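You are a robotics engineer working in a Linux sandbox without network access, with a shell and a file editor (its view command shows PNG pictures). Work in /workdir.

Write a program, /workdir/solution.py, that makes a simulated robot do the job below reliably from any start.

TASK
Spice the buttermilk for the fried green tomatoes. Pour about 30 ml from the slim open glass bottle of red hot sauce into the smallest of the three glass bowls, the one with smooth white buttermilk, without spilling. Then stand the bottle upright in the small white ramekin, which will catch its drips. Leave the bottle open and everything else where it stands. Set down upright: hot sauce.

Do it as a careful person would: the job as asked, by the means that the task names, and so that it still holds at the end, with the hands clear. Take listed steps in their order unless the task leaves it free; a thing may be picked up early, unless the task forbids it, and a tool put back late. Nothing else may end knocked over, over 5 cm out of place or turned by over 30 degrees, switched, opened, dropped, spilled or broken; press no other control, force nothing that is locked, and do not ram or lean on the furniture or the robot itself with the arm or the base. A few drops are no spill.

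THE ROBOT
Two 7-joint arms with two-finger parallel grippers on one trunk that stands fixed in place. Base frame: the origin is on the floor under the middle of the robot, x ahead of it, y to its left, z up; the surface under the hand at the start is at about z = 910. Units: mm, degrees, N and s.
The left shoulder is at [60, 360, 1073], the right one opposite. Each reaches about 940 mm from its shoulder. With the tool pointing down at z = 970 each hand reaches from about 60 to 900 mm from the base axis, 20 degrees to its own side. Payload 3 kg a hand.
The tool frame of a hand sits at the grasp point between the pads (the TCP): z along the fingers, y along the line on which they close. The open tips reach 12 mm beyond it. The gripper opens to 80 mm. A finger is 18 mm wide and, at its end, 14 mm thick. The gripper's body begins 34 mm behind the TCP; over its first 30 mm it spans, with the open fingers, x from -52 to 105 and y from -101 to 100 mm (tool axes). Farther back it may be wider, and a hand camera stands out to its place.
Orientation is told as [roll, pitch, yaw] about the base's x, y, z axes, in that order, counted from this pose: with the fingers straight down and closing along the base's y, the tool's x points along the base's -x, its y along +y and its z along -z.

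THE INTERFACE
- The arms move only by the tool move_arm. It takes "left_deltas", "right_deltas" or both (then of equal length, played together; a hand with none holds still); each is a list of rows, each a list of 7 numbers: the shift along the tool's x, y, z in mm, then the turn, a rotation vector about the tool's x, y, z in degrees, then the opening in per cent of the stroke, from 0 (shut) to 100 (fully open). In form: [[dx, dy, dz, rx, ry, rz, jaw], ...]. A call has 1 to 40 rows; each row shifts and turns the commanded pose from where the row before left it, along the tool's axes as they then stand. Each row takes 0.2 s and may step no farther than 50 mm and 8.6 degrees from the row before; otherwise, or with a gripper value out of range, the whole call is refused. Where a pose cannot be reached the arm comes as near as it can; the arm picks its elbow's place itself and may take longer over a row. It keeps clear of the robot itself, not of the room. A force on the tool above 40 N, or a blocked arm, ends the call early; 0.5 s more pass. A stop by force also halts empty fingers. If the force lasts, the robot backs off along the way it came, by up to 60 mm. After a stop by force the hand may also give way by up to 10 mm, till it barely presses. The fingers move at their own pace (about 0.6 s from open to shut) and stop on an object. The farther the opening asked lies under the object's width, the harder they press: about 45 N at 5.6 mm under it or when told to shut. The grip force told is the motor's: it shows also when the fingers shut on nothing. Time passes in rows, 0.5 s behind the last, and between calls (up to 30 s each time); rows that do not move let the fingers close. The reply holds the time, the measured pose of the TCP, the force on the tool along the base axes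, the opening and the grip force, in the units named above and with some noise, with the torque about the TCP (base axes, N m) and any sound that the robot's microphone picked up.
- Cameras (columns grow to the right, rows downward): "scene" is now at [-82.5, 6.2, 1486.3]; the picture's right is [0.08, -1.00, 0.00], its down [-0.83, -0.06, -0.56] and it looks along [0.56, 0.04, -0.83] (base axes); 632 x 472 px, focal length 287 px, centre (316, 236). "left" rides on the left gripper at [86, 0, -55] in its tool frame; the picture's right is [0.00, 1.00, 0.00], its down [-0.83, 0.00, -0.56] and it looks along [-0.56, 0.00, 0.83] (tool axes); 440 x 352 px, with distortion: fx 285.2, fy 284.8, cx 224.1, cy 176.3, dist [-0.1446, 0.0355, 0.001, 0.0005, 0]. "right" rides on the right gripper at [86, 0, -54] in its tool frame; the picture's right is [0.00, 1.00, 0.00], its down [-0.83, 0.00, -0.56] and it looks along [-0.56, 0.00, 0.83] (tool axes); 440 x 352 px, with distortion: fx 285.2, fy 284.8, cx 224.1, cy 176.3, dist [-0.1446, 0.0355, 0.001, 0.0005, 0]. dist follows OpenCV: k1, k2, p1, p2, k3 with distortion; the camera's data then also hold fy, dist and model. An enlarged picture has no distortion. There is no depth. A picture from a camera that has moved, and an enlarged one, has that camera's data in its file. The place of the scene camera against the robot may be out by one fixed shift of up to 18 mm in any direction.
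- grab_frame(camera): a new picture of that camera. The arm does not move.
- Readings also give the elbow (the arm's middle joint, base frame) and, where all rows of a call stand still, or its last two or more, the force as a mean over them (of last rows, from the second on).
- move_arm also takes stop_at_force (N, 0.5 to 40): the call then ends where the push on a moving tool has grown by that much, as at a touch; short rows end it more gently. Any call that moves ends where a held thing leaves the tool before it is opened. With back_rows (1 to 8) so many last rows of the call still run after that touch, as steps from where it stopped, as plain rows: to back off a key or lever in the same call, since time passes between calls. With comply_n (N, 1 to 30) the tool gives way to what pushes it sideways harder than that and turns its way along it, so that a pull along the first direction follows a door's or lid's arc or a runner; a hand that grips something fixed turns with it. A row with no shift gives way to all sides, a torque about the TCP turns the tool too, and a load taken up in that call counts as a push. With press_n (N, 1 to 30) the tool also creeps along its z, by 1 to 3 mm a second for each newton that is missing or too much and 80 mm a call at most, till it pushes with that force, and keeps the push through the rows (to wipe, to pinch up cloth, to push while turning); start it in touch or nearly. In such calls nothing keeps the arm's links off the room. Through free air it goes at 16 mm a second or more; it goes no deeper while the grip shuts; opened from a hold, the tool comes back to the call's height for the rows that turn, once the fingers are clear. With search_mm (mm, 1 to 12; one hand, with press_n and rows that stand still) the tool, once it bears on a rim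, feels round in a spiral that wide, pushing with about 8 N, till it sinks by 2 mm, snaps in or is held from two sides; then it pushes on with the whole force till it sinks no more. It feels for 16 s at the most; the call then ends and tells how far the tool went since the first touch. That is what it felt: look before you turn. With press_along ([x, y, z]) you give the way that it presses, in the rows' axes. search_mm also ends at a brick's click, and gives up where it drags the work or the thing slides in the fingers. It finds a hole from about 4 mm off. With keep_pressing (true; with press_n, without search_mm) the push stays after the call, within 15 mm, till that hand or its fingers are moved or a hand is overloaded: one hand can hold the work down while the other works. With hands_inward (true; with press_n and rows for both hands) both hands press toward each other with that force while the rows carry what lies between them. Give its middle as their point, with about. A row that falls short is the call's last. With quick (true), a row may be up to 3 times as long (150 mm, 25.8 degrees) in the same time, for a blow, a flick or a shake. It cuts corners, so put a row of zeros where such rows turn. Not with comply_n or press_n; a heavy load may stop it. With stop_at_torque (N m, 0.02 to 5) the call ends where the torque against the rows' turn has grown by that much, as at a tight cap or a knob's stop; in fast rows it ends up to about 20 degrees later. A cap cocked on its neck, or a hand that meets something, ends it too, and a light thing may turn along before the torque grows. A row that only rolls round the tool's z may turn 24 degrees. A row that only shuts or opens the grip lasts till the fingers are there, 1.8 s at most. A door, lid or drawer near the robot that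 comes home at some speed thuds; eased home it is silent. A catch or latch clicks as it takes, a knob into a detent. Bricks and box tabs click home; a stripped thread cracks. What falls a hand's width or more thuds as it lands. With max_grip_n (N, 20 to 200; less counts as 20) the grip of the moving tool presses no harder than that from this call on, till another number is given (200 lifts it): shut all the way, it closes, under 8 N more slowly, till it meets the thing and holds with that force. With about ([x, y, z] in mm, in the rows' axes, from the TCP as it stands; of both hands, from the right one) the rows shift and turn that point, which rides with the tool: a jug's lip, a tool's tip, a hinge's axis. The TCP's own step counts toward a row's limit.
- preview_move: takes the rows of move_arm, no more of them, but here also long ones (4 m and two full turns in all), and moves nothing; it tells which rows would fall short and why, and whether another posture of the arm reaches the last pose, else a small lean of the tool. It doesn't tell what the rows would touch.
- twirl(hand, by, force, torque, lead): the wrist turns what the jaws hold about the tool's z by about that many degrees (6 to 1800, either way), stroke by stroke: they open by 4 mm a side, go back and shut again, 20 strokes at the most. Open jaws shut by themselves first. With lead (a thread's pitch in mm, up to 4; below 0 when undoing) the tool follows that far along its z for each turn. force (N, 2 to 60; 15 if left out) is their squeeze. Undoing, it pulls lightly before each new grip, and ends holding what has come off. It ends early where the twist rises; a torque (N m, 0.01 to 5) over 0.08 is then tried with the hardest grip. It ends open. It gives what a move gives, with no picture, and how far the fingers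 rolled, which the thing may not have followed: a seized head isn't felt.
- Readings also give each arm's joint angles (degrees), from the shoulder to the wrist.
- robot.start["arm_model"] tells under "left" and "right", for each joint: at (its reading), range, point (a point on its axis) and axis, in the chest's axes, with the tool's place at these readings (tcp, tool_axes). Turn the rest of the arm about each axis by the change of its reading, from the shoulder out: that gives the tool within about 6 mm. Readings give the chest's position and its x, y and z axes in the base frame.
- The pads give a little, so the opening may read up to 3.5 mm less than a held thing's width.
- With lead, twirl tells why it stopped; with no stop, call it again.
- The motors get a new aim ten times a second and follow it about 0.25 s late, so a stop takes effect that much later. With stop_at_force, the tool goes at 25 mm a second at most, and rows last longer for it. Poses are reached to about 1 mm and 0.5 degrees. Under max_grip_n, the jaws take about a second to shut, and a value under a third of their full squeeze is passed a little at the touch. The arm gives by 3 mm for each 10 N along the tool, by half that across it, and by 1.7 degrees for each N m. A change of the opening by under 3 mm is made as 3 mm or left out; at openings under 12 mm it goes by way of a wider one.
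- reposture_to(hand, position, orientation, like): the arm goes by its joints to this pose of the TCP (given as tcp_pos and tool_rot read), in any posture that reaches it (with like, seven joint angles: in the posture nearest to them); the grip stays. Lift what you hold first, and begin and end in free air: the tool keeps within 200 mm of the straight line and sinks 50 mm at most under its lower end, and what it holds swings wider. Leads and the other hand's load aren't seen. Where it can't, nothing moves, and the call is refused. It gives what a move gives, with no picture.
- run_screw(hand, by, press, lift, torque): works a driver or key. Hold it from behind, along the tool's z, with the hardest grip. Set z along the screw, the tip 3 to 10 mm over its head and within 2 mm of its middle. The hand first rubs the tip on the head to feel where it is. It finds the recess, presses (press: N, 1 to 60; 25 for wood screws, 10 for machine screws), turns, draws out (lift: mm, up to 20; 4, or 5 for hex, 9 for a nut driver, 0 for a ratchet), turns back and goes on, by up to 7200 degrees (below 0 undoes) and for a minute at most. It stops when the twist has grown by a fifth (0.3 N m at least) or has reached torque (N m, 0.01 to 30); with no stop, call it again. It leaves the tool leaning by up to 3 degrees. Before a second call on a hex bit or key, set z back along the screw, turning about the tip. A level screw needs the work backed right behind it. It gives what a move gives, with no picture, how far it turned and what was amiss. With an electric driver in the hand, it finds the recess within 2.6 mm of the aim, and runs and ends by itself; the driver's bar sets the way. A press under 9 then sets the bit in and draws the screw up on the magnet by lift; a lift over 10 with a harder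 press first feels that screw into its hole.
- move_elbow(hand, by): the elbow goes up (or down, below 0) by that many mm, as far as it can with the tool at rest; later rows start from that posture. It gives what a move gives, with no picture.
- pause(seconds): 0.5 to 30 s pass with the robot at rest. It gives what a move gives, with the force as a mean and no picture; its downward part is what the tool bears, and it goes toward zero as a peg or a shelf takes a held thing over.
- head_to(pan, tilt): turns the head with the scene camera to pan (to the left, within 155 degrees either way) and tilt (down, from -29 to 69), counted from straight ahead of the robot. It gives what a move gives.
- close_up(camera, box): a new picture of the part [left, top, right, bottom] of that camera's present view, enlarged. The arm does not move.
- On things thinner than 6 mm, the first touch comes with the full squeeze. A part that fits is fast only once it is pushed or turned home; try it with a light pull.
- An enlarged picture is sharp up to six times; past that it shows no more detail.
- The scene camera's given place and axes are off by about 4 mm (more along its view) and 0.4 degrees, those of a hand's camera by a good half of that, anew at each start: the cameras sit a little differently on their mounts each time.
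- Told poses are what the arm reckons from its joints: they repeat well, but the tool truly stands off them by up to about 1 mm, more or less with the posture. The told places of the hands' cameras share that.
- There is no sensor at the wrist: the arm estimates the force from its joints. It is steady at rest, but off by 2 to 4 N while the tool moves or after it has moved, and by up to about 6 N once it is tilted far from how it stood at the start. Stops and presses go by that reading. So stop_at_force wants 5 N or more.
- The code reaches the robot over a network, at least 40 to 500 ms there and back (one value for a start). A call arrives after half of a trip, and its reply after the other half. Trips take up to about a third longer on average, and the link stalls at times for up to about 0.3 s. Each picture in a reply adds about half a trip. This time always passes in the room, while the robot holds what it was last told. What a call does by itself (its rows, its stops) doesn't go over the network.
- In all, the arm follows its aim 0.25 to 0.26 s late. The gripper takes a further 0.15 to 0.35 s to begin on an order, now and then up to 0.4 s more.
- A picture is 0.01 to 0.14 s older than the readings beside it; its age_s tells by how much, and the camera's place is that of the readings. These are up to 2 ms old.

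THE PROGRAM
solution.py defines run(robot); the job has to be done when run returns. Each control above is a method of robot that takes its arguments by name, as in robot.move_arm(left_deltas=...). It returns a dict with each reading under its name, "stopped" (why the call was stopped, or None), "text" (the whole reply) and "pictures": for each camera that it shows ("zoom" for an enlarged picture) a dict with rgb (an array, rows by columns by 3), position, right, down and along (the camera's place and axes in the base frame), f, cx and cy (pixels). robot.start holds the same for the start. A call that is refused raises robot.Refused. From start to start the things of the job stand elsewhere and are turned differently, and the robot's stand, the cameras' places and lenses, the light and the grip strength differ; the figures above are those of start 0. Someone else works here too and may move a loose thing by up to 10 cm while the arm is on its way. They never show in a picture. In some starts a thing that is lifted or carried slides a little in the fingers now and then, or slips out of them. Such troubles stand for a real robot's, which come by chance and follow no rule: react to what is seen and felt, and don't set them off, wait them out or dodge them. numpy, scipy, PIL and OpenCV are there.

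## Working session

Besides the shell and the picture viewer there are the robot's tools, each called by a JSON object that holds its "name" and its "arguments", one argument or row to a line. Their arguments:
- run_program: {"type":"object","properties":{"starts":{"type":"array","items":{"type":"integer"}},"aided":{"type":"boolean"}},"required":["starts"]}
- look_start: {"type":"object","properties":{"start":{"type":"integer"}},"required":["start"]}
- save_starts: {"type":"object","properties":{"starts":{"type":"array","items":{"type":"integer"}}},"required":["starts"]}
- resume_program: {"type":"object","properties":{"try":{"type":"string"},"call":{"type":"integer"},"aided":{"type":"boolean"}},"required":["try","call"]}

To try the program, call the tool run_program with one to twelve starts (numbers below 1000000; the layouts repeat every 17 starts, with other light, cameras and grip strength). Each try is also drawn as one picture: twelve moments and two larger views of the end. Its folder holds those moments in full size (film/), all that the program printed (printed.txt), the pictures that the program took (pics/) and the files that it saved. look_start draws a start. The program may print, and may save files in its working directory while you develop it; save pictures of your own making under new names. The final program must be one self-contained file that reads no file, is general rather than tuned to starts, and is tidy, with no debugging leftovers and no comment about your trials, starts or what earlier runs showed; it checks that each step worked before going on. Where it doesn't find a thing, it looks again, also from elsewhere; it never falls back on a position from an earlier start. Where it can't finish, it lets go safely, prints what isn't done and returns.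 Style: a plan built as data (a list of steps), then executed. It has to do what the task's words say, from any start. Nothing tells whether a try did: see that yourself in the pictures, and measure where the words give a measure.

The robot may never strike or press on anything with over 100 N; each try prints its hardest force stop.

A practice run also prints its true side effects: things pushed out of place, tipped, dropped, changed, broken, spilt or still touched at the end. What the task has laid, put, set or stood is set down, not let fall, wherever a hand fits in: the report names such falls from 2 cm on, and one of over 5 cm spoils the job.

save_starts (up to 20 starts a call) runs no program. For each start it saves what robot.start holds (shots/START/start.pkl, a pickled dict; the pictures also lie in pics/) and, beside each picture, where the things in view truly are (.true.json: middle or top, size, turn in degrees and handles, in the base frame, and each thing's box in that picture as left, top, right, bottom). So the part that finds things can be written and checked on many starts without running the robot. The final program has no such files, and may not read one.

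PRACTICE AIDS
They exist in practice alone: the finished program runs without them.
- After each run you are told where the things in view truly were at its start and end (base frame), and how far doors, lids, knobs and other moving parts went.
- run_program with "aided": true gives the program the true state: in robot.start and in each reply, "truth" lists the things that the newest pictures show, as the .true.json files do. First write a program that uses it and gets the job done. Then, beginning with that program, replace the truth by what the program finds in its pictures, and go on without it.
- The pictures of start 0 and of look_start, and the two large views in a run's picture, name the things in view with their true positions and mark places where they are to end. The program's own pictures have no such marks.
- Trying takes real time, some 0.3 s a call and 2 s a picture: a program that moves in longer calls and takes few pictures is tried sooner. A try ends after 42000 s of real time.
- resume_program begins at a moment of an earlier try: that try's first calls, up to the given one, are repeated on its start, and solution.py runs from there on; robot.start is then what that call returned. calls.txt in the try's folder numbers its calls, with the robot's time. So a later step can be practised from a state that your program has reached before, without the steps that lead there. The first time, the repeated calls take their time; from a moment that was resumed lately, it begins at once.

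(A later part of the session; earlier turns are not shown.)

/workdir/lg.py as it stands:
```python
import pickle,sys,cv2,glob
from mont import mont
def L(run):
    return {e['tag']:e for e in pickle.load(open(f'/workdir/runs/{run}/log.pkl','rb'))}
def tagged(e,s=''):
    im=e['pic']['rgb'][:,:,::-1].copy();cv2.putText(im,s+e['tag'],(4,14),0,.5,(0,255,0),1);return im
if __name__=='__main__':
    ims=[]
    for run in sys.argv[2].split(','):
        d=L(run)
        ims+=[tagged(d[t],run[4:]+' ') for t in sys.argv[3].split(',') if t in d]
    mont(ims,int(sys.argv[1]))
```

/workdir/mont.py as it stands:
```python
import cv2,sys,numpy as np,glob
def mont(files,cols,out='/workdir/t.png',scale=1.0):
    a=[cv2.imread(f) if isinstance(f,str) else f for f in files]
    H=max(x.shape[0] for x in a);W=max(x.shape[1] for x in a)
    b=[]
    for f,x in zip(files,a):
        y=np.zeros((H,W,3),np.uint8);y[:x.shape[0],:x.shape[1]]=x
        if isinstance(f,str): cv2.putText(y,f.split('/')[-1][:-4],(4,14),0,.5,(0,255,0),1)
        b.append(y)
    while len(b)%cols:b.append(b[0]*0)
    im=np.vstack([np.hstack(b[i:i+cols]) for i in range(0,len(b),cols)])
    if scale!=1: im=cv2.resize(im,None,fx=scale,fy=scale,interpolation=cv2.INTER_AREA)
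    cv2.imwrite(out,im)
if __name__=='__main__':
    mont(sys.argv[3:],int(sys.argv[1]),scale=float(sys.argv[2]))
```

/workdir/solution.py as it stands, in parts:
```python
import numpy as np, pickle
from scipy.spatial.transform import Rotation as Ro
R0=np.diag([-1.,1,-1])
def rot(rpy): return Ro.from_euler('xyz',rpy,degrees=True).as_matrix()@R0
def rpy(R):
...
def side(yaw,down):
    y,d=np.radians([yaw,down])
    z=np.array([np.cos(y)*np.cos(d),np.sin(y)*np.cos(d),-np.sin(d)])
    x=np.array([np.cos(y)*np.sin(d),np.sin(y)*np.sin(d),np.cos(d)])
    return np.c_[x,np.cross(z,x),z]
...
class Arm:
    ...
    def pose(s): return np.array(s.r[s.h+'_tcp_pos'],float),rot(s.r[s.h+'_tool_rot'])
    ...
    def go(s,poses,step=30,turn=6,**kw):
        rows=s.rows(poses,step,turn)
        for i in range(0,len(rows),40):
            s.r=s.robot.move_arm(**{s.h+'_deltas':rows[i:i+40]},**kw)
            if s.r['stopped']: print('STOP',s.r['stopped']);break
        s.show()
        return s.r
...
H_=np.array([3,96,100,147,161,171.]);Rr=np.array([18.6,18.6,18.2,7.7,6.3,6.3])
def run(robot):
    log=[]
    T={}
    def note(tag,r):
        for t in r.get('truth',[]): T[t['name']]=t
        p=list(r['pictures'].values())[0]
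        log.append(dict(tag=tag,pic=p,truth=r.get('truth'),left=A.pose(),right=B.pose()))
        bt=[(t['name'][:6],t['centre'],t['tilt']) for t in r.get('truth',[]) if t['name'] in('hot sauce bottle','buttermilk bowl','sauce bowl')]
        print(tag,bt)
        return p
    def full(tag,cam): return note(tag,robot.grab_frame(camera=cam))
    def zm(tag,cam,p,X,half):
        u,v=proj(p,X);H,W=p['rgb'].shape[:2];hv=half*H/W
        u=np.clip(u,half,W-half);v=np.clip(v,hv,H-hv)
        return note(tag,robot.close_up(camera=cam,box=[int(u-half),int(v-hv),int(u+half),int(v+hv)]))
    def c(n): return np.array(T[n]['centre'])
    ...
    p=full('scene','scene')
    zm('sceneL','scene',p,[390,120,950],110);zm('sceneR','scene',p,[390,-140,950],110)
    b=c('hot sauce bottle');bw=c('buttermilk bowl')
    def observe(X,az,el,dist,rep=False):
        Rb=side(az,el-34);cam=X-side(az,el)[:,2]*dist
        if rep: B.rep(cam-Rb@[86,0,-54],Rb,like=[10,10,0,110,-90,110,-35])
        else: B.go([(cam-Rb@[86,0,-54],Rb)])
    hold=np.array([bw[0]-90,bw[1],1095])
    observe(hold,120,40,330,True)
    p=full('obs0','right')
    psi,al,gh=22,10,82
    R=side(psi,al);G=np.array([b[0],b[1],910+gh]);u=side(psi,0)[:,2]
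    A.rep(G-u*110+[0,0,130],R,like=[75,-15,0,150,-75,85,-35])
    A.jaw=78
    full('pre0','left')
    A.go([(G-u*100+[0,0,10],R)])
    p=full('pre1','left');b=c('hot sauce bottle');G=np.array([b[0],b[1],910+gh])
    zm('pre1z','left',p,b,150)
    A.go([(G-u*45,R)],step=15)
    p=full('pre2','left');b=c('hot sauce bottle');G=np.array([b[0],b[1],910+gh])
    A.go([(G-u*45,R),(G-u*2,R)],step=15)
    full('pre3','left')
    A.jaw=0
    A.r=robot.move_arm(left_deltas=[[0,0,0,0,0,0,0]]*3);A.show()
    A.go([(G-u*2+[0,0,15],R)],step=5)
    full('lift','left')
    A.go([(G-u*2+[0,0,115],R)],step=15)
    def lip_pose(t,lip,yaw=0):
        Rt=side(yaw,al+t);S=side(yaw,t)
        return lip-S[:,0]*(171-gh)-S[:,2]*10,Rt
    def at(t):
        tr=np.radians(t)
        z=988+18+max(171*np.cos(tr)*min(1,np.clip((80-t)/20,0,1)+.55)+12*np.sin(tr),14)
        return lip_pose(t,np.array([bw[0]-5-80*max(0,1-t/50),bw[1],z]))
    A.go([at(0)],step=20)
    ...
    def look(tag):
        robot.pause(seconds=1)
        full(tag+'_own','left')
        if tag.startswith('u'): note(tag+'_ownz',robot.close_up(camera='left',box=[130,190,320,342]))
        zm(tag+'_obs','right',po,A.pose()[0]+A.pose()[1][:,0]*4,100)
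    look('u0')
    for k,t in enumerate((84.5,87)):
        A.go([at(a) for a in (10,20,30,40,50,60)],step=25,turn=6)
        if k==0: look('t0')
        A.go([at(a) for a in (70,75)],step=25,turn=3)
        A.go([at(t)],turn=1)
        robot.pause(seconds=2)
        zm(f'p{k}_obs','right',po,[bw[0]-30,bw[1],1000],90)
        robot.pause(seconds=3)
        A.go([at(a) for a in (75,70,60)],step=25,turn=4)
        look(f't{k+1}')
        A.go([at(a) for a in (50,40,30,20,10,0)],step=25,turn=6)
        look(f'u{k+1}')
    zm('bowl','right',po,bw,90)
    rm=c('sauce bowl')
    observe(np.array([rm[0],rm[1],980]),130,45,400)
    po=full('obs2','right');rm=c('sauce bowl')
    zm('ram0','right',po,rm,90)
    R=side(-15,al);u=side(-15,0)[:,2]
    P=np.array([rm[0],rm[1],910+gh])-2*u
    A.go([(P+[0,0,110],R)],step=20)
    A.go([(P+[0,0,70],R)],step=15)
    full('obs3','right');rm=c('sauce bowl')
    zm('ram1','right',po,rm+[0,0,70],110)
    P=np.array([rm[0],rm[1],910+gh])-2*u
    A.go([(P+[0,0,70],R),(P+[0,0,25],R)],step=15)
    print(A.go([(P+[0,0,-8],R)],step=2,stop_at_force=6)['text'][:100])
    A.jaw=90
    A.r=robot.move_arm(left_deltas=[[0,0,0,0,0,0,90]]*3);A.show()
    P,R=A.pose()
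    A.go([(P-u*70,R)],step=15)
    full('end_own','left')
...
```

View /workdir/t.png

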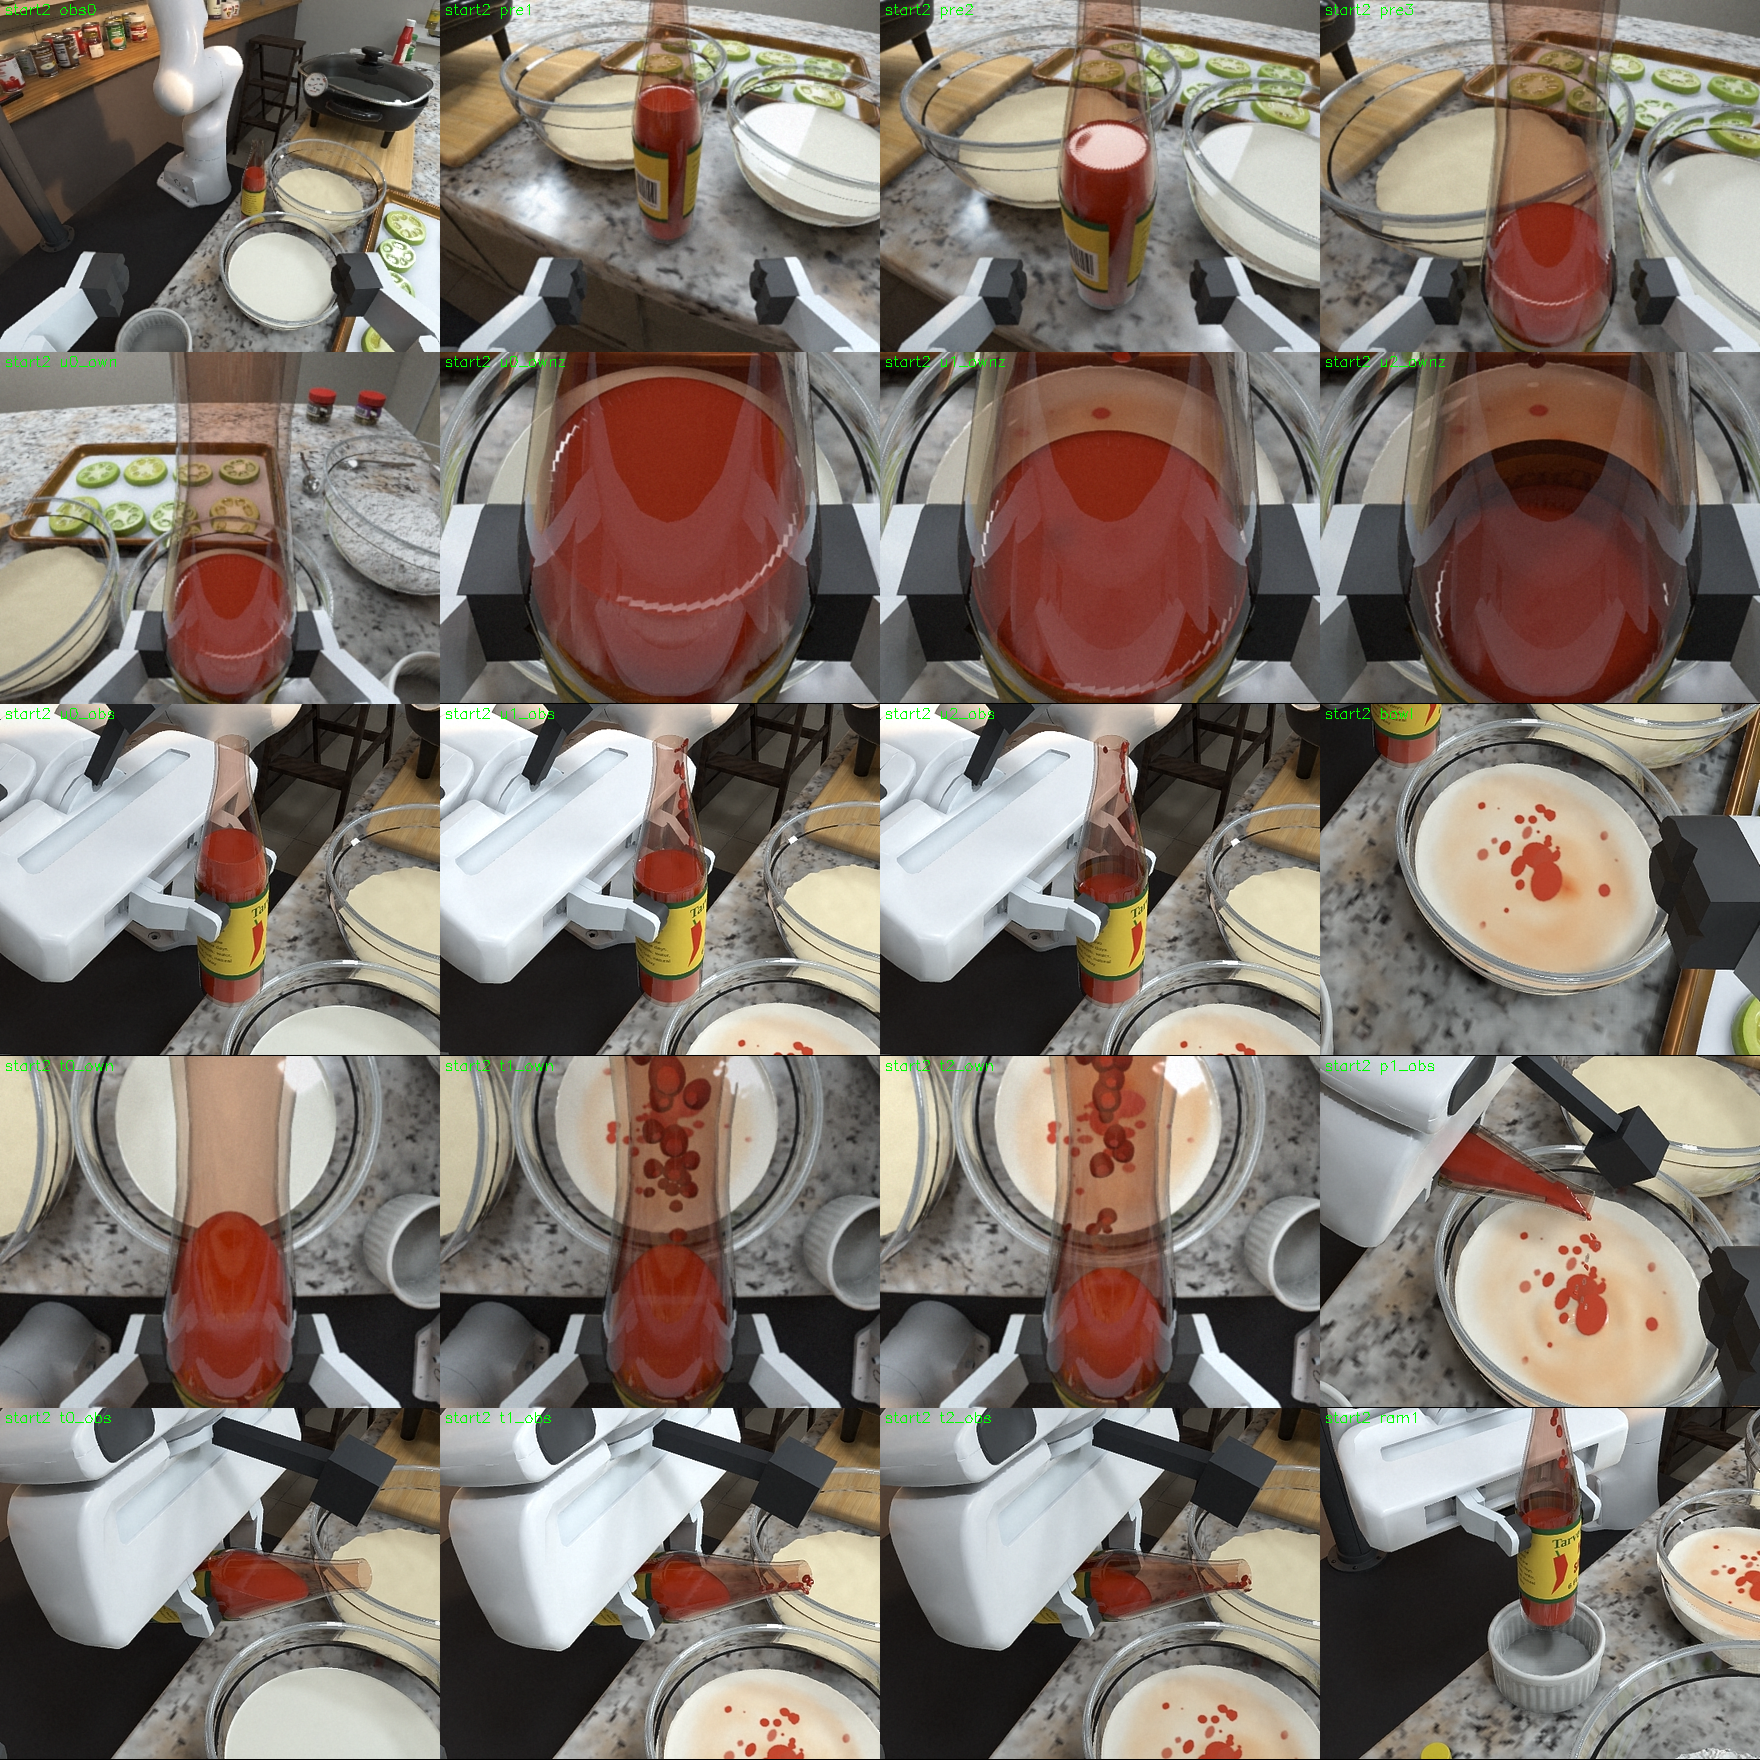

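```bash
cd /workdir; python3 - <<'E'
s=open('solution.py').read()
s=s.replace("import numpy as np, pickle","import numpy as np, pickle\n_f=open('log.txt','w')\ndef print(*a): _f.write(' '.join(map(str,a))+'\\n');_f.flush()")
s=s.replace("""    observe(hold,120,40,330,True)
    p=full('obs0','right')
""","""    Rb=side(-55,90+3);cam=np.array([bw[0]+90,bw[1]-250,1355])
    B.go([(cam-Rb@[86,0,-54],Rb)],step=30,turn=8)
    p=full('obs0','right')
    zm('obs0_bottle','right',p,c('hot sauce bottle'),65);zm('obs0_bowl','right',p,c('buttermilk bowl'),80)
""")
s=s.replace("G-u*110+[0,0,130]","G-u*110+[0,0,170]")
s=s.replace("    full('pre0','left')\n","")
s=s.replace("    zm('pre1z','left',p,b,150)\n","    full('obs_pre1','right')\n")
s=s.replace("    full('lift','left')\n","    zm('lift','right',obs,b,65)\n").replace("    zm('obs0_bottle'","    obs=p\n    zm('obs0_bottle'")
s=s.replace("        if tag.startswith('u'): note(tag+'_ownz',robot.close_up(camera='left',box=[130,190,320,342]))\n","")
s=s.replace("zm(tag+'_obs','right',po,A.pose()[0]+A.pose()[1][:,0]*4,100)","zm(tag+'_obs','right',po,A.pose()[0]+A.pose()[1][:,0]*4,68)")
s=s.replace("        if k==0: look('t0')\n","").replace("        look(f't{k+1}')\n","")
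s=s.replace("    observe(np.array([rm[0],rm[1],980]),130,45,400)\n","")
s=s.replace("zm('bowl','right',po,bw,90)","zm('bowl','right',po,bw,80)").replace("    zm('ram0','right',po,rm,90)\n","")
s=s.replace("rm+[0,0,70],110","rm+[0,0,70],80")
s=s.replace("def run(robot):\n    log=[]","def run(robot):\n    log=[]\n    try: run2(robot,log)\n    finally: pickle.dump(log,open('log.pkl','wb'))\ndef run2(robot,log):")
open('solution.py','w').write(s)
E
```

```text
(no output)
```

{"name": "run_program", "arguments": {
  "starts": [1,3,5,6,7,8],
  "aided": true
}}

```text
start 1: the program ran to its end; ended at 82 s after 60 calls; force stops 0; side effects: none; picture: runs/007_start1/film.png
truly, at the start (base frame, mm): hot sauce bottle middle [382.0, 175.0, 995.0], turned 128.0 degrees; buttermilk bowl middle [478.0, 71.0, 949.0], turned 90.0 degrees; sauce bowl middle [409.0, -84.0, 933.0], turned -91.0 degrees; crumb bowl middle [479.0, 266.0, 956.0], turned 90.0 degrees; dial thermometer middle [407.0, 559.0, 1029.0], turned -11.0 degrees; flour bowl middle [590.0, -150.0, 963.0], turned 90.0 degrees; green tomato slice middle [644.0, 290.0, 920.0], turned 90.0 degrees; green tomato slice middle [634.0, 215.0, 921.0], turned 137.0 degrees; green tomato slice middle [637.0, 143.0, 920.0], turned -176.0 degrees; salt jar cap middle [392.0, -305.0, 969.0], turned 102.0 degrees; hot sauce cap middle [380.0, -210.0, 917.0], turned 90.0 degrees; baking tray middle [709.0, 176.0, 922.0], turned 88.0 degrees; paper towel middle [709.0, 177.0, 914.0], its own corners [[816.0, -2.0, 915.0], [826.0, 350.0, 914.0], [602.0, 356.0, 914.0], [592.0, 4.0, 914.0]], 100% lying open; green tomato slice middle [750.0, 291.0, 920.0], turned -82.0 degrees; green tomato slice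 middle [757.0, 206.0, 920.0], turned -35.0 degrees; salt jar middle [392.0, -305.0, 942.0], turned 102.0 degrees
truly, at the end (base frame, mm): hot sauce bottle middle [409.0, -84.0, 1003.0], turned 92.0 degrees; buttermilk bowl middle [478.0, 71.0, 949.0], turned 90.0 degrees; sauce bowl middle [409.0, -84.0, 933.0], turned -91.0 degrees; hot sauce cap middle [380.0, -210.0, 917.0], turned 90.0 degrees; salt jar cap middle [392.0, -305.0, 969.0], turned 102.0 degrees; salt jar middle [392.0, -305.0, 942.0], turned 102.0 degrees; flour bowl middle [590.0, -150.0, 963.0], turned 90.0 degrees; green tomato slice middle [647.0, 57.0, 920.0], turned -129.0 degrees; crumb bowl middle [479.0, 266.0, 956.0], turned 90.0 degrees; green tomato slice middle [637.0, 143.0, 920.0], turned -176.0 degrees

start 3: the program ran to its end; ended at 81 s after 60 calls; force stops 0; side effects: hot sauce broken; spilled 123 ml or g; hot sauce was dropped, not set down; something was spilt; picture: runs/007_start3/film.png
truly, at the start (base frame, mm): hot sauce bottle middle [332.0, 125.0, 995.0], turned 128.0 degrees; buttermilk bowl middle [428.0, 21.0, 949.0], turned 90.0 degrees; sauce bowl middle [327.0, -144.0, 933.0], turned 145.0 degrees; dial thermometer middle [357.0, 509.0, 1029.0], turned -11.0 degrees; flour bowl middle [540.0, -200.0, 963.0], turned 90.0 degrees; green tomato slice middle [594.0, 240.0, 920.0], turned 90.0 degrees; crumb bowl middle [429.0, 216.0, 956.0], turned 90.0 degrees; glass lid middle [430.0, 587.0, 1093.0], turned 71.0 degrees; green tomato slice middle [584.0, 165.0, 921.0], turned 137.0 degrees; green tomato slice middle [700.0, 241.0, 920.0], turned -82.0 degrees; green tomato slice middle [707.0, 156.0, 920.0], turned -35.0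 degrees; electric skillet middle [432.0, 581.0, 992.0], turned 90.0 degrees; baking tray middle [659.0, 126.0, 922.0], turned 88.0 degrees; paper towel middle [659.0, 127.0, 914.0], its own corners [[766.0, -52.0, 915.0], [776.0, 300.0, 914.0], [552.0, 306.0, 914.0], [542.0, -46.0, 914.0]], 100% lying open; salt jar cap middle [342.0, -355.0, 969.0], turned 102.0 degrees; green tomato slice middle [587.0, 93.0, 920.0], turned -176.0 degrees
truly, at the end (base frame, mm): buttermilk bowl middle [428.0, 20.0, 949.0], turned 91.0 degrees; sauce bowl middle [327.0, -144.0, 933.0], turned 145.0 degrees; hot sauce cap middle [330.0, -260.0, 917.0], turned 90.0 degrees; salt jar cap middle [342.0, -355.0, 969.0], turned 102.0 degrees; salt jar middle [342.0, -355.0, 942.0], turned 102.0 degrees; flour bowl middle [540.0, -200.0, 963.0], turned 90.0 degrees; crumb bowl middle [429.0, 216.0, 956.0], turned 90.0 degrees; green tomato slice middle [597.0, 7.0, 920.0], turned -129.0 degrees; green tomato slice middle [587.0, 93.0, 920.0], turned -176.0 degrees

start 5: the program ran to its end; ended at 98 s after 60 calls; force stops 0; side effects: none; picture: runs/007_start5/film.png
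truly, at the start (base frame, mm): hot sauce bottle middle [332.0, 75.0, 995.0], turned 128.0 degrees; buttermilk bowl middle [428.0, -29.0, 949.0], turned 90.0 degrees; sauce bowl middle [361.0, -204.0, 933.0], turned 170.0 degrees; green tomato slice middle [584.0, 115.0, 921.0], turned 137.0 degrees; green tomato slice middle [587.0, 43.0, 920.0], turned -176.0 degrees; crumb bowl middle [429.0, 166.0, 956.0], turned 90.0 degrees; salt jar cap middle [342.0, -405.0, 969.0], turned 102.0 degrees; green tomato slice middle [594.0, 190.0, 920.0], turned 90.0 degrees; flour bowl middle [540.0, -250.0, 963.0], turned 90.0 degrees; baking tray middle [659.0, 76.0, 922.0], turned 88.0 degrees; paper towel middle [659.0, 77.0, 914.0], its own corners [[766.0, -102.0, 915.0], [776.0, 250.0, 914.0], [552.0, 256.0, 914.0], [542.0, -96.0, 914.0]], 100% lying open; green tomato slice middle [597.0, -43.0, 920.0], turned -129.0 degrees; green tomato slice middle [707.0, 106.0, 920.0], turned -35.0 degrees; green tomato slice middle [696.0, 26.0, 920.0], turned 12.0 degrees; green tomato slice middle [700.0, 191.0, 920.0], turned -82.0 degrees; salt jar middle [342.0, -405.0, 942.0], turned 102.0 degrees
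truly, at the end (base frame, mm): hot sauce bottle middle [366.0, -206.0, 1003.0], turned 93.0 degrees; buttermilk bowl middle [428.0, -29.0, 949.0], turned 90.0 degrees; sauce bowl middle [361.0, -204.0, 933.0], turned 170.0 degrees; hot sauce cap middle [330.0, -310.0, 917.0], turned 90.0 degrees; salt jar cap middle [342.0, -405.0, 969.0], turned 102.0 degrees; salt jar middle [342.0, -405.0, 942.0], turned 102.0 degrees; flour bowl middle [540.0, -250.0, 963.0], turned 90.0 degrees; green tomato slice middle [597.0, -43.0, 920.0], turned -129.0 degrees; crumb bowl middle [429.0, 166.0, 956.0], turned 90.0 degrees; green tomato slice middle [587.0, 43.0, 920.0], turned -176.0 degrees

start 6: the program ran to its end; ended at 92 s after 60 calls; force stops 0; side effects: none; picture: runs/007_start6/film.png
truly, at the start (base frame, mm): hot sauce bottle middle [332.0, 125.0, 995.0], turned 128.0 degrees; buttermilk bowl middle [428.0, 21.0, 949.0], turned 90.0 degrees; sauce bowl middle [321.0, -130.0, 933.0], turned 87.0 degrees; dial thermometer middle [357.0, 509.0, 1029.0], turned -11.0 degrees; crumb bowl middle [429.0, 216.0, 956.0], turned 90.0 degrees; green tomato slice middle [594.0, 240.0, 920.0], turned 90.0 degrees; green tomato slice middle [584.0, 165.0, 921.0], turned 137.0 degrees; flour bowl middle [540.0, -200.0, 963.0], turned 90.0 degrees; green tomato slice middle [587.0, 93.0, 920.0], turned -176.0 degrees; glass lid middle [430.0, 587.0, 1093.0], turned 71.0 degrees; baking tray middle [659.0, 126.0, 922.0], turned 88.0 degrees; paper towel middle [659.0, 127.0, 914.0], its own corners [[766.0, -52.0, 915.0], [776.0, 300.0, 914.0], [552.0, 306.0, 914.0], [542.0, -46.0, 914.0]], 100% lying open; green tomato slice middle [700.0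, 241.0, 920.0], turned -82.0 degrees; salt jar cap middle [342.0, -355.0, 969.0], turned 102.0 degrees; green tomato slice middle [707.0, 156.0, 920.0], turned -35.0 degrees; green tomato slice middle [597.0, 7.0, 920.0], turned -129.0 degrees
truly, at the end (base frame, mm): hot sauce bottle middle [323.0, -131.0, 1003.0], turned 91.0 degrees; buttermilk bowl middle [428.0, 21.0, 949.0], turned 90.0 degrees; sauce bowl middle [321.0, -130.0, 933.0], turned 87.0 degrees; hot sauce cap middle [330.0, -260.0, 917.0], turned 90.0 degrees; salt jar cap middle [342.0, -355.0, 969.0], turned 102.0 degrees; salt jar middle [342.0, -355.0, 942.0], turned 102.0 degrees; flour bowl middle [540.0, -200.0, 963.0], turned 90.0 degrees; crumb bowl middle [429.0, 216.0, 956.0], turned 90.0 degrees; green tomato slice middle [597.0, 7.0, 920.0], turned -129.0 degrees; green tomato slice middle [587.0, 93.0, 920.0], turned -176.0 degrees

start 7: the program ran to its end; ended at 83 s after 60 calls; force stops 0; side effects: none; picture: runs/007_start7/film.png
truly, at the start (base frame, mm): hot sauce bottle middle [382.0, 175.0, 995.0], turned 128.0 degrees; buttermilk bowl middle [478.0, 71.0, 949.0], turned 90.0 degrees; sauce bowl middle [399.0, -112.0, 933.0], turned 156.0 degrees; dial thermometer middle [407.0, 559.0, 1029.0], turned -11.0 degrees; crumb bowl middle [479.0, 266.0, 956.0], turned 90.0 degrees; flour bowl middle [590.0, -150.0, 963.0], turned 90.0 degrees; salt jar cap middle [392.0, -305.0, 969.0], turned 102.0 degrees; hot sauce cap middle [380.0, -210.0, 917.0], turned 90.0 degrees; salt jar middle [392.0, -305.0, 942.0], turned 102.0 degrees; green tomato slice middle [644.0, 290.0, 920.0], turned 90.0 degrees; green tomato slice middle [634.0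, 215.0, 921.0], turned 137.0 degrees; glass lid middle [480.0, 637.0, 1093.0], turned 71.0 degrees; green tomato slice middle [637.0, 143.0, 920.0], turned -176.0 degrees; electric skillet middle [482.0, 631.0, 992.0], turned 90.0 degrees; green tomato slice middle [647.0, 57.0, 920.0], turned -129.0 degrees; baking tray middle [709.0, 176.0, 922.0], turned 88.0 degrees
truly, at the end (base frame, mm): hot sauce bottle middle [400.0, -112.0, 1003.0], turned 92.0 degrees; buttermilk bowl middle [478.0, 71.0, 949.0], turned 90.0 degrees; sauce bowl middle [399.0, -112.0, 933.0], turned 156.0 degrees; hot sauce cap middle [380.0, -210.0, 917.0], turned 90.0 degrees; salt jar cap middle [392.0, -305.0, 969.0], turned 102.0 degrees; salt jar middle [392.0, -305.0, 942.0], turned 102.0 degrees; flour bowl middle [590.0, -150.0, 963.0], turned 90.0 degrees; green tomato slice middle [647.0, 57.0, 920.0], turned -129.0 degrees; crumb bowl middle [479.0, 266.0, 956.0], turned 90.0 degrees; green tomato slice middle [637.0, 143.0, 920.0], turned -176.0 degrees

start 8: the program ran to its end; ended at 91 s after 60 calls; force stops 0; side effects: none; picture: runs/007_start8/film.png
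truly, at the start (base frame, mm): hot sauce bottle middle [382.0, 75.0, 995.0], turned 128.0 degrees; buttermilk bowl middle [478.0, -29.0, 949.0], turned 90.0 degrees; sauce bowl middle [396.0, -215.0, 933.0], turned 51.0 degrees; crumb bowl middle [479.0, 166.0, 956.0], turned 90.0 degrees; dial thermometer middle [407.0, 459.0, 1029.0], turned -10.0 degrees; flour bowl middle [590.0, -250.0, 963.0], turned 90.0 degrees; salt jar cap middle [392.0, -405.0, 969.0], turned 102.0 degrees; green tomato slice middle [634.0, 115.0, 921.0], turned 137.0 degrees; hot sauce cap middle [380.0, -310.0, 917.0], turned 90.0 degrees; green tomato slice middle [637.0, 43.0, 920.0], turned -176.0 degrees; green tomato slice middle [644.0, 191.0, 920.0], turned 90.0 degrees; salt jar middle [392.0, -405.0, 942.0], turned 102.0 degrees
truly, at the end (base frame, mm): hot sauce bottle middle [397.0, -215.0, 1003.0], turned 91.0 degrees; buttermilk bowl middle [478.0, -29.0, 949.0], turned 90.0 degrees; sauce bowl middle [396.0, -215.0, 933.0], turned 51.0 degrees; hot sauce cap middle [380.0, -310.0, 917.0], turned 90.0 degrees; salt jar cap middle [392.0, -405.0, 969.0], turned 102.0 degrees; salt jar middle [392.0, -405.0, 942.0], turned 102.0 degrees; flour bowl middle [590.0, -250.0, 963.0], turned 90.0 degrees; green tomato slice middle [647.0, -42.0, 920.0], turned -129.0 degrees; crumb bowl middle [479.0, 166.0, 956.0], turned 90.0 degrees; green tomato slice middle [637.0, 43.0, 920.0], turned -176.0 degrees
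```

```bash
cd /workdir; sed "s/, ('butter.*//" runs/007_start3/log.txt | cut -c1-200 | head -44; for s in 1 5 6 7 8; do grep -m1 "w 3[0-9]" runs/007_start$s/log.txt | sed 's/.* w /w /'; done; grep -E "^(pre|u._own|obs3|lift)" runs/007_start5/log.txt | cut -c1-60
```

```text
scene [('hot sa', [332.0, 125.0, 995.0], 0)
sceneL [('hot sa', [332.0, 125.0, 995.0], 0)
sceneR [('hot sa', [332.0, 125.0, 995.0], 0)
5.5 right [467.0, -156.1, 1305.9] [0.1, -2.9, 125.2] q [24.2, -15.8, 0.9, 101.0, 3.1, 95.3, -99.8] F [-0.4, -0.7, -0.5] [0.01, -0.08, 0.02] w 80.1 0.0 []
obs0 [('hot sa', [332.0, 125.0, 995.0], 0)
obs0_bottle [('hot sa', [332.0, 125.0, 995.0], 0)
obs0_bowl [('hot sa', [332.0, 125.0, 995.0], 0)
8.8 left [229.5, 83.4, 1161.9] [-0.6, 80.2, -158.5] q [81.0, -29.7, 14.1, 151.9, -61.8, 101.9, -53.5] F [-0.8, 0.6, 1.5] [-0.33, 0.11, -0.12] w 80.1 0.1 []
10.6 left [239.2, 87.5, 1002.1] [-0.6, 80.1, -158.8] q [76.7, -9.2, 15.8, 157.4, -63.1, 91.7, -29.6] F [-1.0, 0.7, 1.2] [-0.26, 0.01, -0.03] w 62.0 0.1 []
pre1 [('hot sa', [332.0, 125.0, 995.0], 0)
obs_pre1 [('hot sa', [332.0, 125.0, 995.0], 0)
12.3 left [289.9, 108.3, 991.7] [1.6, 79.8, -156.6] q [71.2, -10.4, 11.1, 160.9, -71.9, 86.1, -28.6] F [-1.6, -0.1, 0.9] [-0.18, 0.06, -0.05] w 62.0 0.0 []
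pre2 [('hot sa', [332.0, 125.0, 995.0], 0)
13.8 left [330.9, 124.2, 992.4] [-0.9, 80.0, -158.5] q [66.5, -11.2, 7.2, 161.9, -79.2, 82.9, -29.6] F [0.1, 1.4, 0.7] [-0.21, 0.1, -0.06] w 62.0 0.1 []
pre3 [('hot sa', [332.0, 125.0, 995.0], 0)
15.5 left [330.5, 124.2, 992.3] [-0.2, 80.0, -157.9] q [66.5, -11.2, 7.3, 161.9, -79.2, 83.0, -29.4] F [-0.1, 2.4, 4.1] [-0.23, 0.13, -0.06] w 38.9 41.4 []
16.7 left [329.7, 124.3, 1006.0] [-0.6, 80.0, -158.2] q [69.7, -13.9, 4.3, 162.3, -78.9, 83.9, -31.8] F [-1.2, 0.9, -1.9] [-0.07, 0.13, -0.04] w 38.9 41.5 []
lift [('hot sa', [331.0, 125.0, 1009.0], 0)
18.8 left [330.0, 124.6, 1108.1] [1.3, 79.8, -157.0] q [69.3, -31.3, 5.2, 161.5, -76.7, 85.8, -49.6] F [-1.5, -0.1, -1.6] [-0.25, 0.1, -0.02] w 31.7 40.1 []
20.6 left [332.6, 21.1, 1087.4] [0.1, 79.9, 179.7] q [70.5, -22.4, 3.0, 157.3, -94.0, 70.0, -45.8] F [0.1, 1.0, -2.5] [-0.11, -0.03, -0.21] w 31.0 38.4 []
obs1 [('hot sa', [331.0, 23.0, 1048.0], 8)
u0_own [('hot sa', [331.0, 23.0, 1047.0], 8)
u0_obs [('hot sa', [331.0, 23.0, 1047.0], 8)
26.1 left [341.0, 19.6, 1065.9] [-0.4, 20.3, -179.9] q [80.2, -25.1, -23.7, 146.0, -35.4, 51.7, -101.1] F [0.1, -0.1, -2.1] [-0.22, 0.14, -0.14] w 28.6 39.7 []
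28.0 left [334.8, 20.3, 1039.8] [0.0, 4.9, 179.9] q [86.8, -22.0, -33.4, 143.5, -19.8, 53.9, -113.4] F [0.3, 0.8, -1.9] [-0.04, 0.07, -0.09] w 28.6 39.5 []
30.6 left [333.6, 20.1, 1029.1] [0.0, -4.4, 179.9] q [89.7, -18.8, -38.4, 140.7, -9.6, 57.3, -121.6] F [0.5, -0.2, -2.0] [-0.07, 0.03, -0.1] w 28.6 39.5 []
p0_obs [('hot sa', [294.0, 20.0, 1003.0], 50)
39.1 left [340.9, 20.0, 1065.7] [0.2, 19.7, -179.7] q [80.4, -25.4, -24.1, 146.2, -34.9, 51.3, -101.5] F [-1.0, 0.7, -2.3] [-0.18, 0.01, -0.22] w 28.6 39.7 []
42.1 left [332.9, 20.4, 1088.1] [-0.1, 80.0, 179.6] q [68.4, -22.4, 5.0, 157.1, -93.7, 69.5, -45.8] F [-0.2, 0.2, -2.3] [-0.18, 0.13, 0.1] w 27.1 33.3 []
u1_own [('hot sa', [328.0, 21.0, 1039.0], 6)
u1_obs [('hot sa', [328.0, 21.0, 1039.0], 6)
STOP stopped in row 12 (left hand): the held thing left the tool; the commanded pose is now the measured one
47.0 left [340.7, 19.6, 1065.5] [0.1, 20.3, -180.0] q [80.7, -25.4, -24.3, 146.3, -35.8, 51.3, -101.0] F [0.5, 2.0, 0.2] [-0.27, -0.2, -0.24] w 0.7 0.1 []
48.8 left [334.3, 19.8, 1039.1] [0.0, 5.2, 180.0] q [85.5, -21.7, -32.0, 143.7, -19.5, 53.5, -113.5] F [0.5, 1.7, 0.9] [-0.2, 0.2, 0.04] w 0.0 32.1 []
52.0 left [333.8, 19.7, 1029.1] [0.1, -7.0, 179.9] q [89.1, -17.6, -38.5, 139.5, -6.2, 58.9, -124.4] F [0.1, 0.9, 1.1] [-0.12, -0.04, -0.03] w 0.0 31.5 []
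p1_obs [('hot sa', [-5803.0, 5608.0, -60085.0], 174)
60.6 left [341.0, 19.9, 1066.1] [0.1, 19.8, -179.9] q [80.8, -25.5, -24.5, 146.1, -35.2, 51.5, -101.4] F [-0.6, -0.2, 0.1] [0.01, 0.12, -0.08] w 0.0 32.1 []
63.6 left [333.0, 20.2, 1088.3] [-0.2, 80.1, 179.6] q [69.3, -22.3, 4.2, 157.1, -93.8, 69.8, -45.8] F [-1.5, 1.0, 0.9] [-0.05, 0.03, -0.08] w 0.0 31.9 []
u2_own [('hot sa', [-5803.0, 5608.0, -60085.0], 174)
u2_obs [('hot sa', [-5803.0, 5608.0, -60085.0], 174)
bowl [('hot sa', [-5803.0, 5608.0, -60085.0], 174)
obs2 [('hot sa', [-5803.0, 5608.0, -60085.0], 174)
68.2 left [325.9, -143.5, 1101.2] [-0.5, 79.7, 164.9] q [68.9, -3.4, 7.3, 135.5, -101.5, 62.0, -47.5] F [0.9, 0.3, 0.5] [-0.26, -0.01, 0.07] w 0.0 32.0 []
69.3 left [325.3, -143.0, 1061.5] [-0.9, 80.3, 164.0] q [68.7, 0.8, 7.9, 136.6, -105.0, 63.8, -41.8] F [1.0, 0.0, 1.6] [-0.17, 0.14, 0.0] w 0.0 31.7 []
w 39.0 33.6 []
w 39.0 29.0 []
w 39.1 39.9 []
w 38.8 27.4 []
w 39.2 29.1 []
pre1 [('hot sa', [332.0, 75.0, 995.0], 0), ('butter', [428.0
pre2 [('hot sa', [332.0, 75.0, 995.0], 0), ('butter', [428.0
pre3 [('hot sa', [332.0, 75.0, 995.0], 0), ('butter', [428.0
lift [('hot sa', [332.0, 75.0, 1011.0], 0), ('butter', [428.
u0_own [('hot sa', [335.0, -29.0, 1089.0], 0), ('butter', [4
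u1_own [('hot sa', [337.0, -30.0, 1088.0], 2), ('butter', [4
u2_own [('hot sa', [338.0, -29.0, 1088.0], 2), ('butter', [4
obs3 [('hot sa', [364.0, -204.0, 1062.0], 2), ('butter', [42
```

View /workdir/runs/007_start3/film.png

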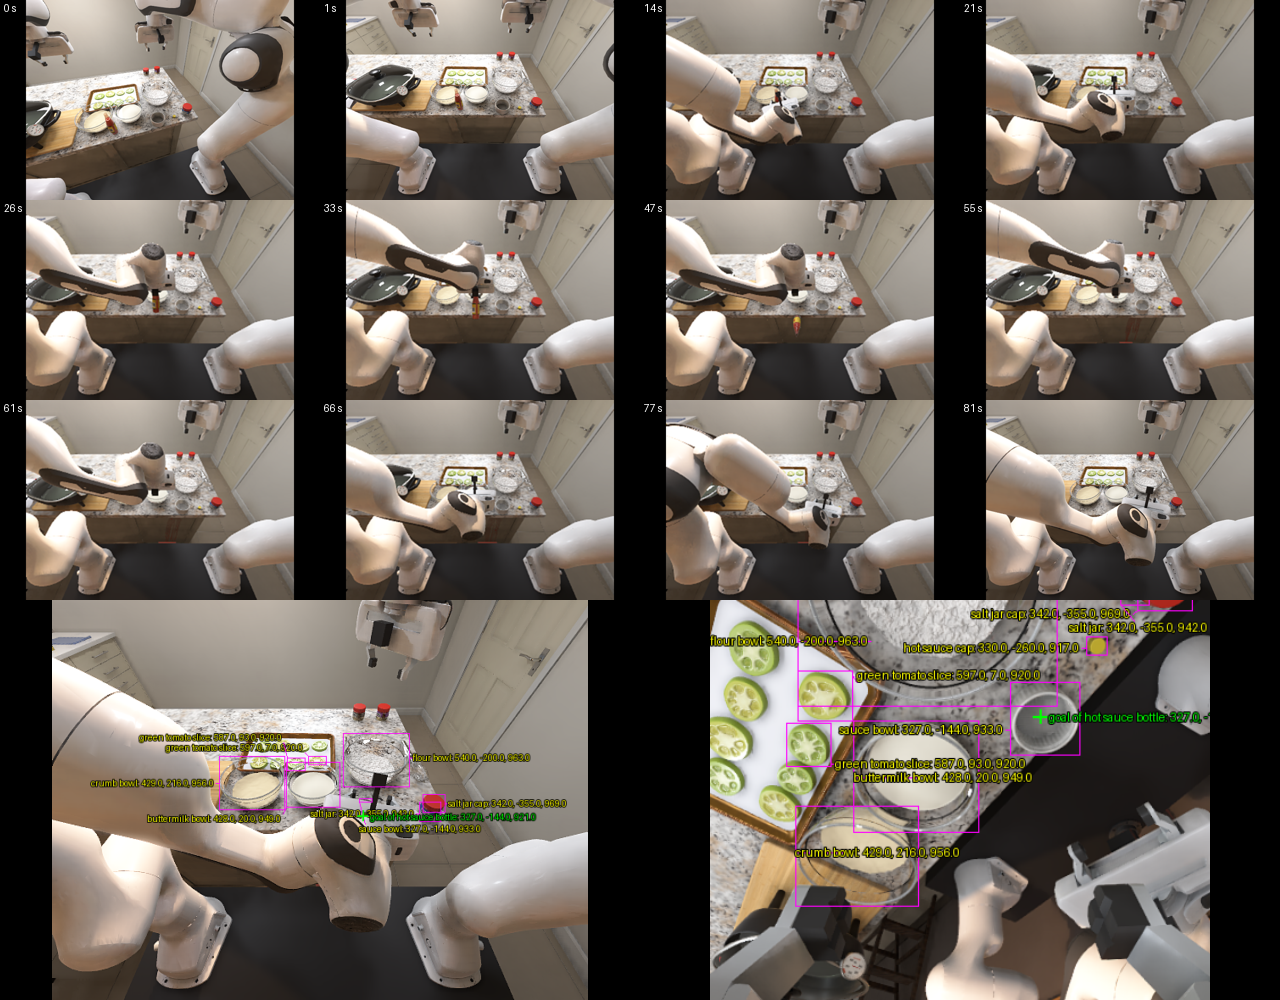

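```bash
cd /workdir; python3 lg.py 4 007_start1,007_start5,007_start8 obs0,obs0_bottle,obs1,u0_obs,u2_obs,p1_obs,obs3,ram1
```

```text
(no output)
```

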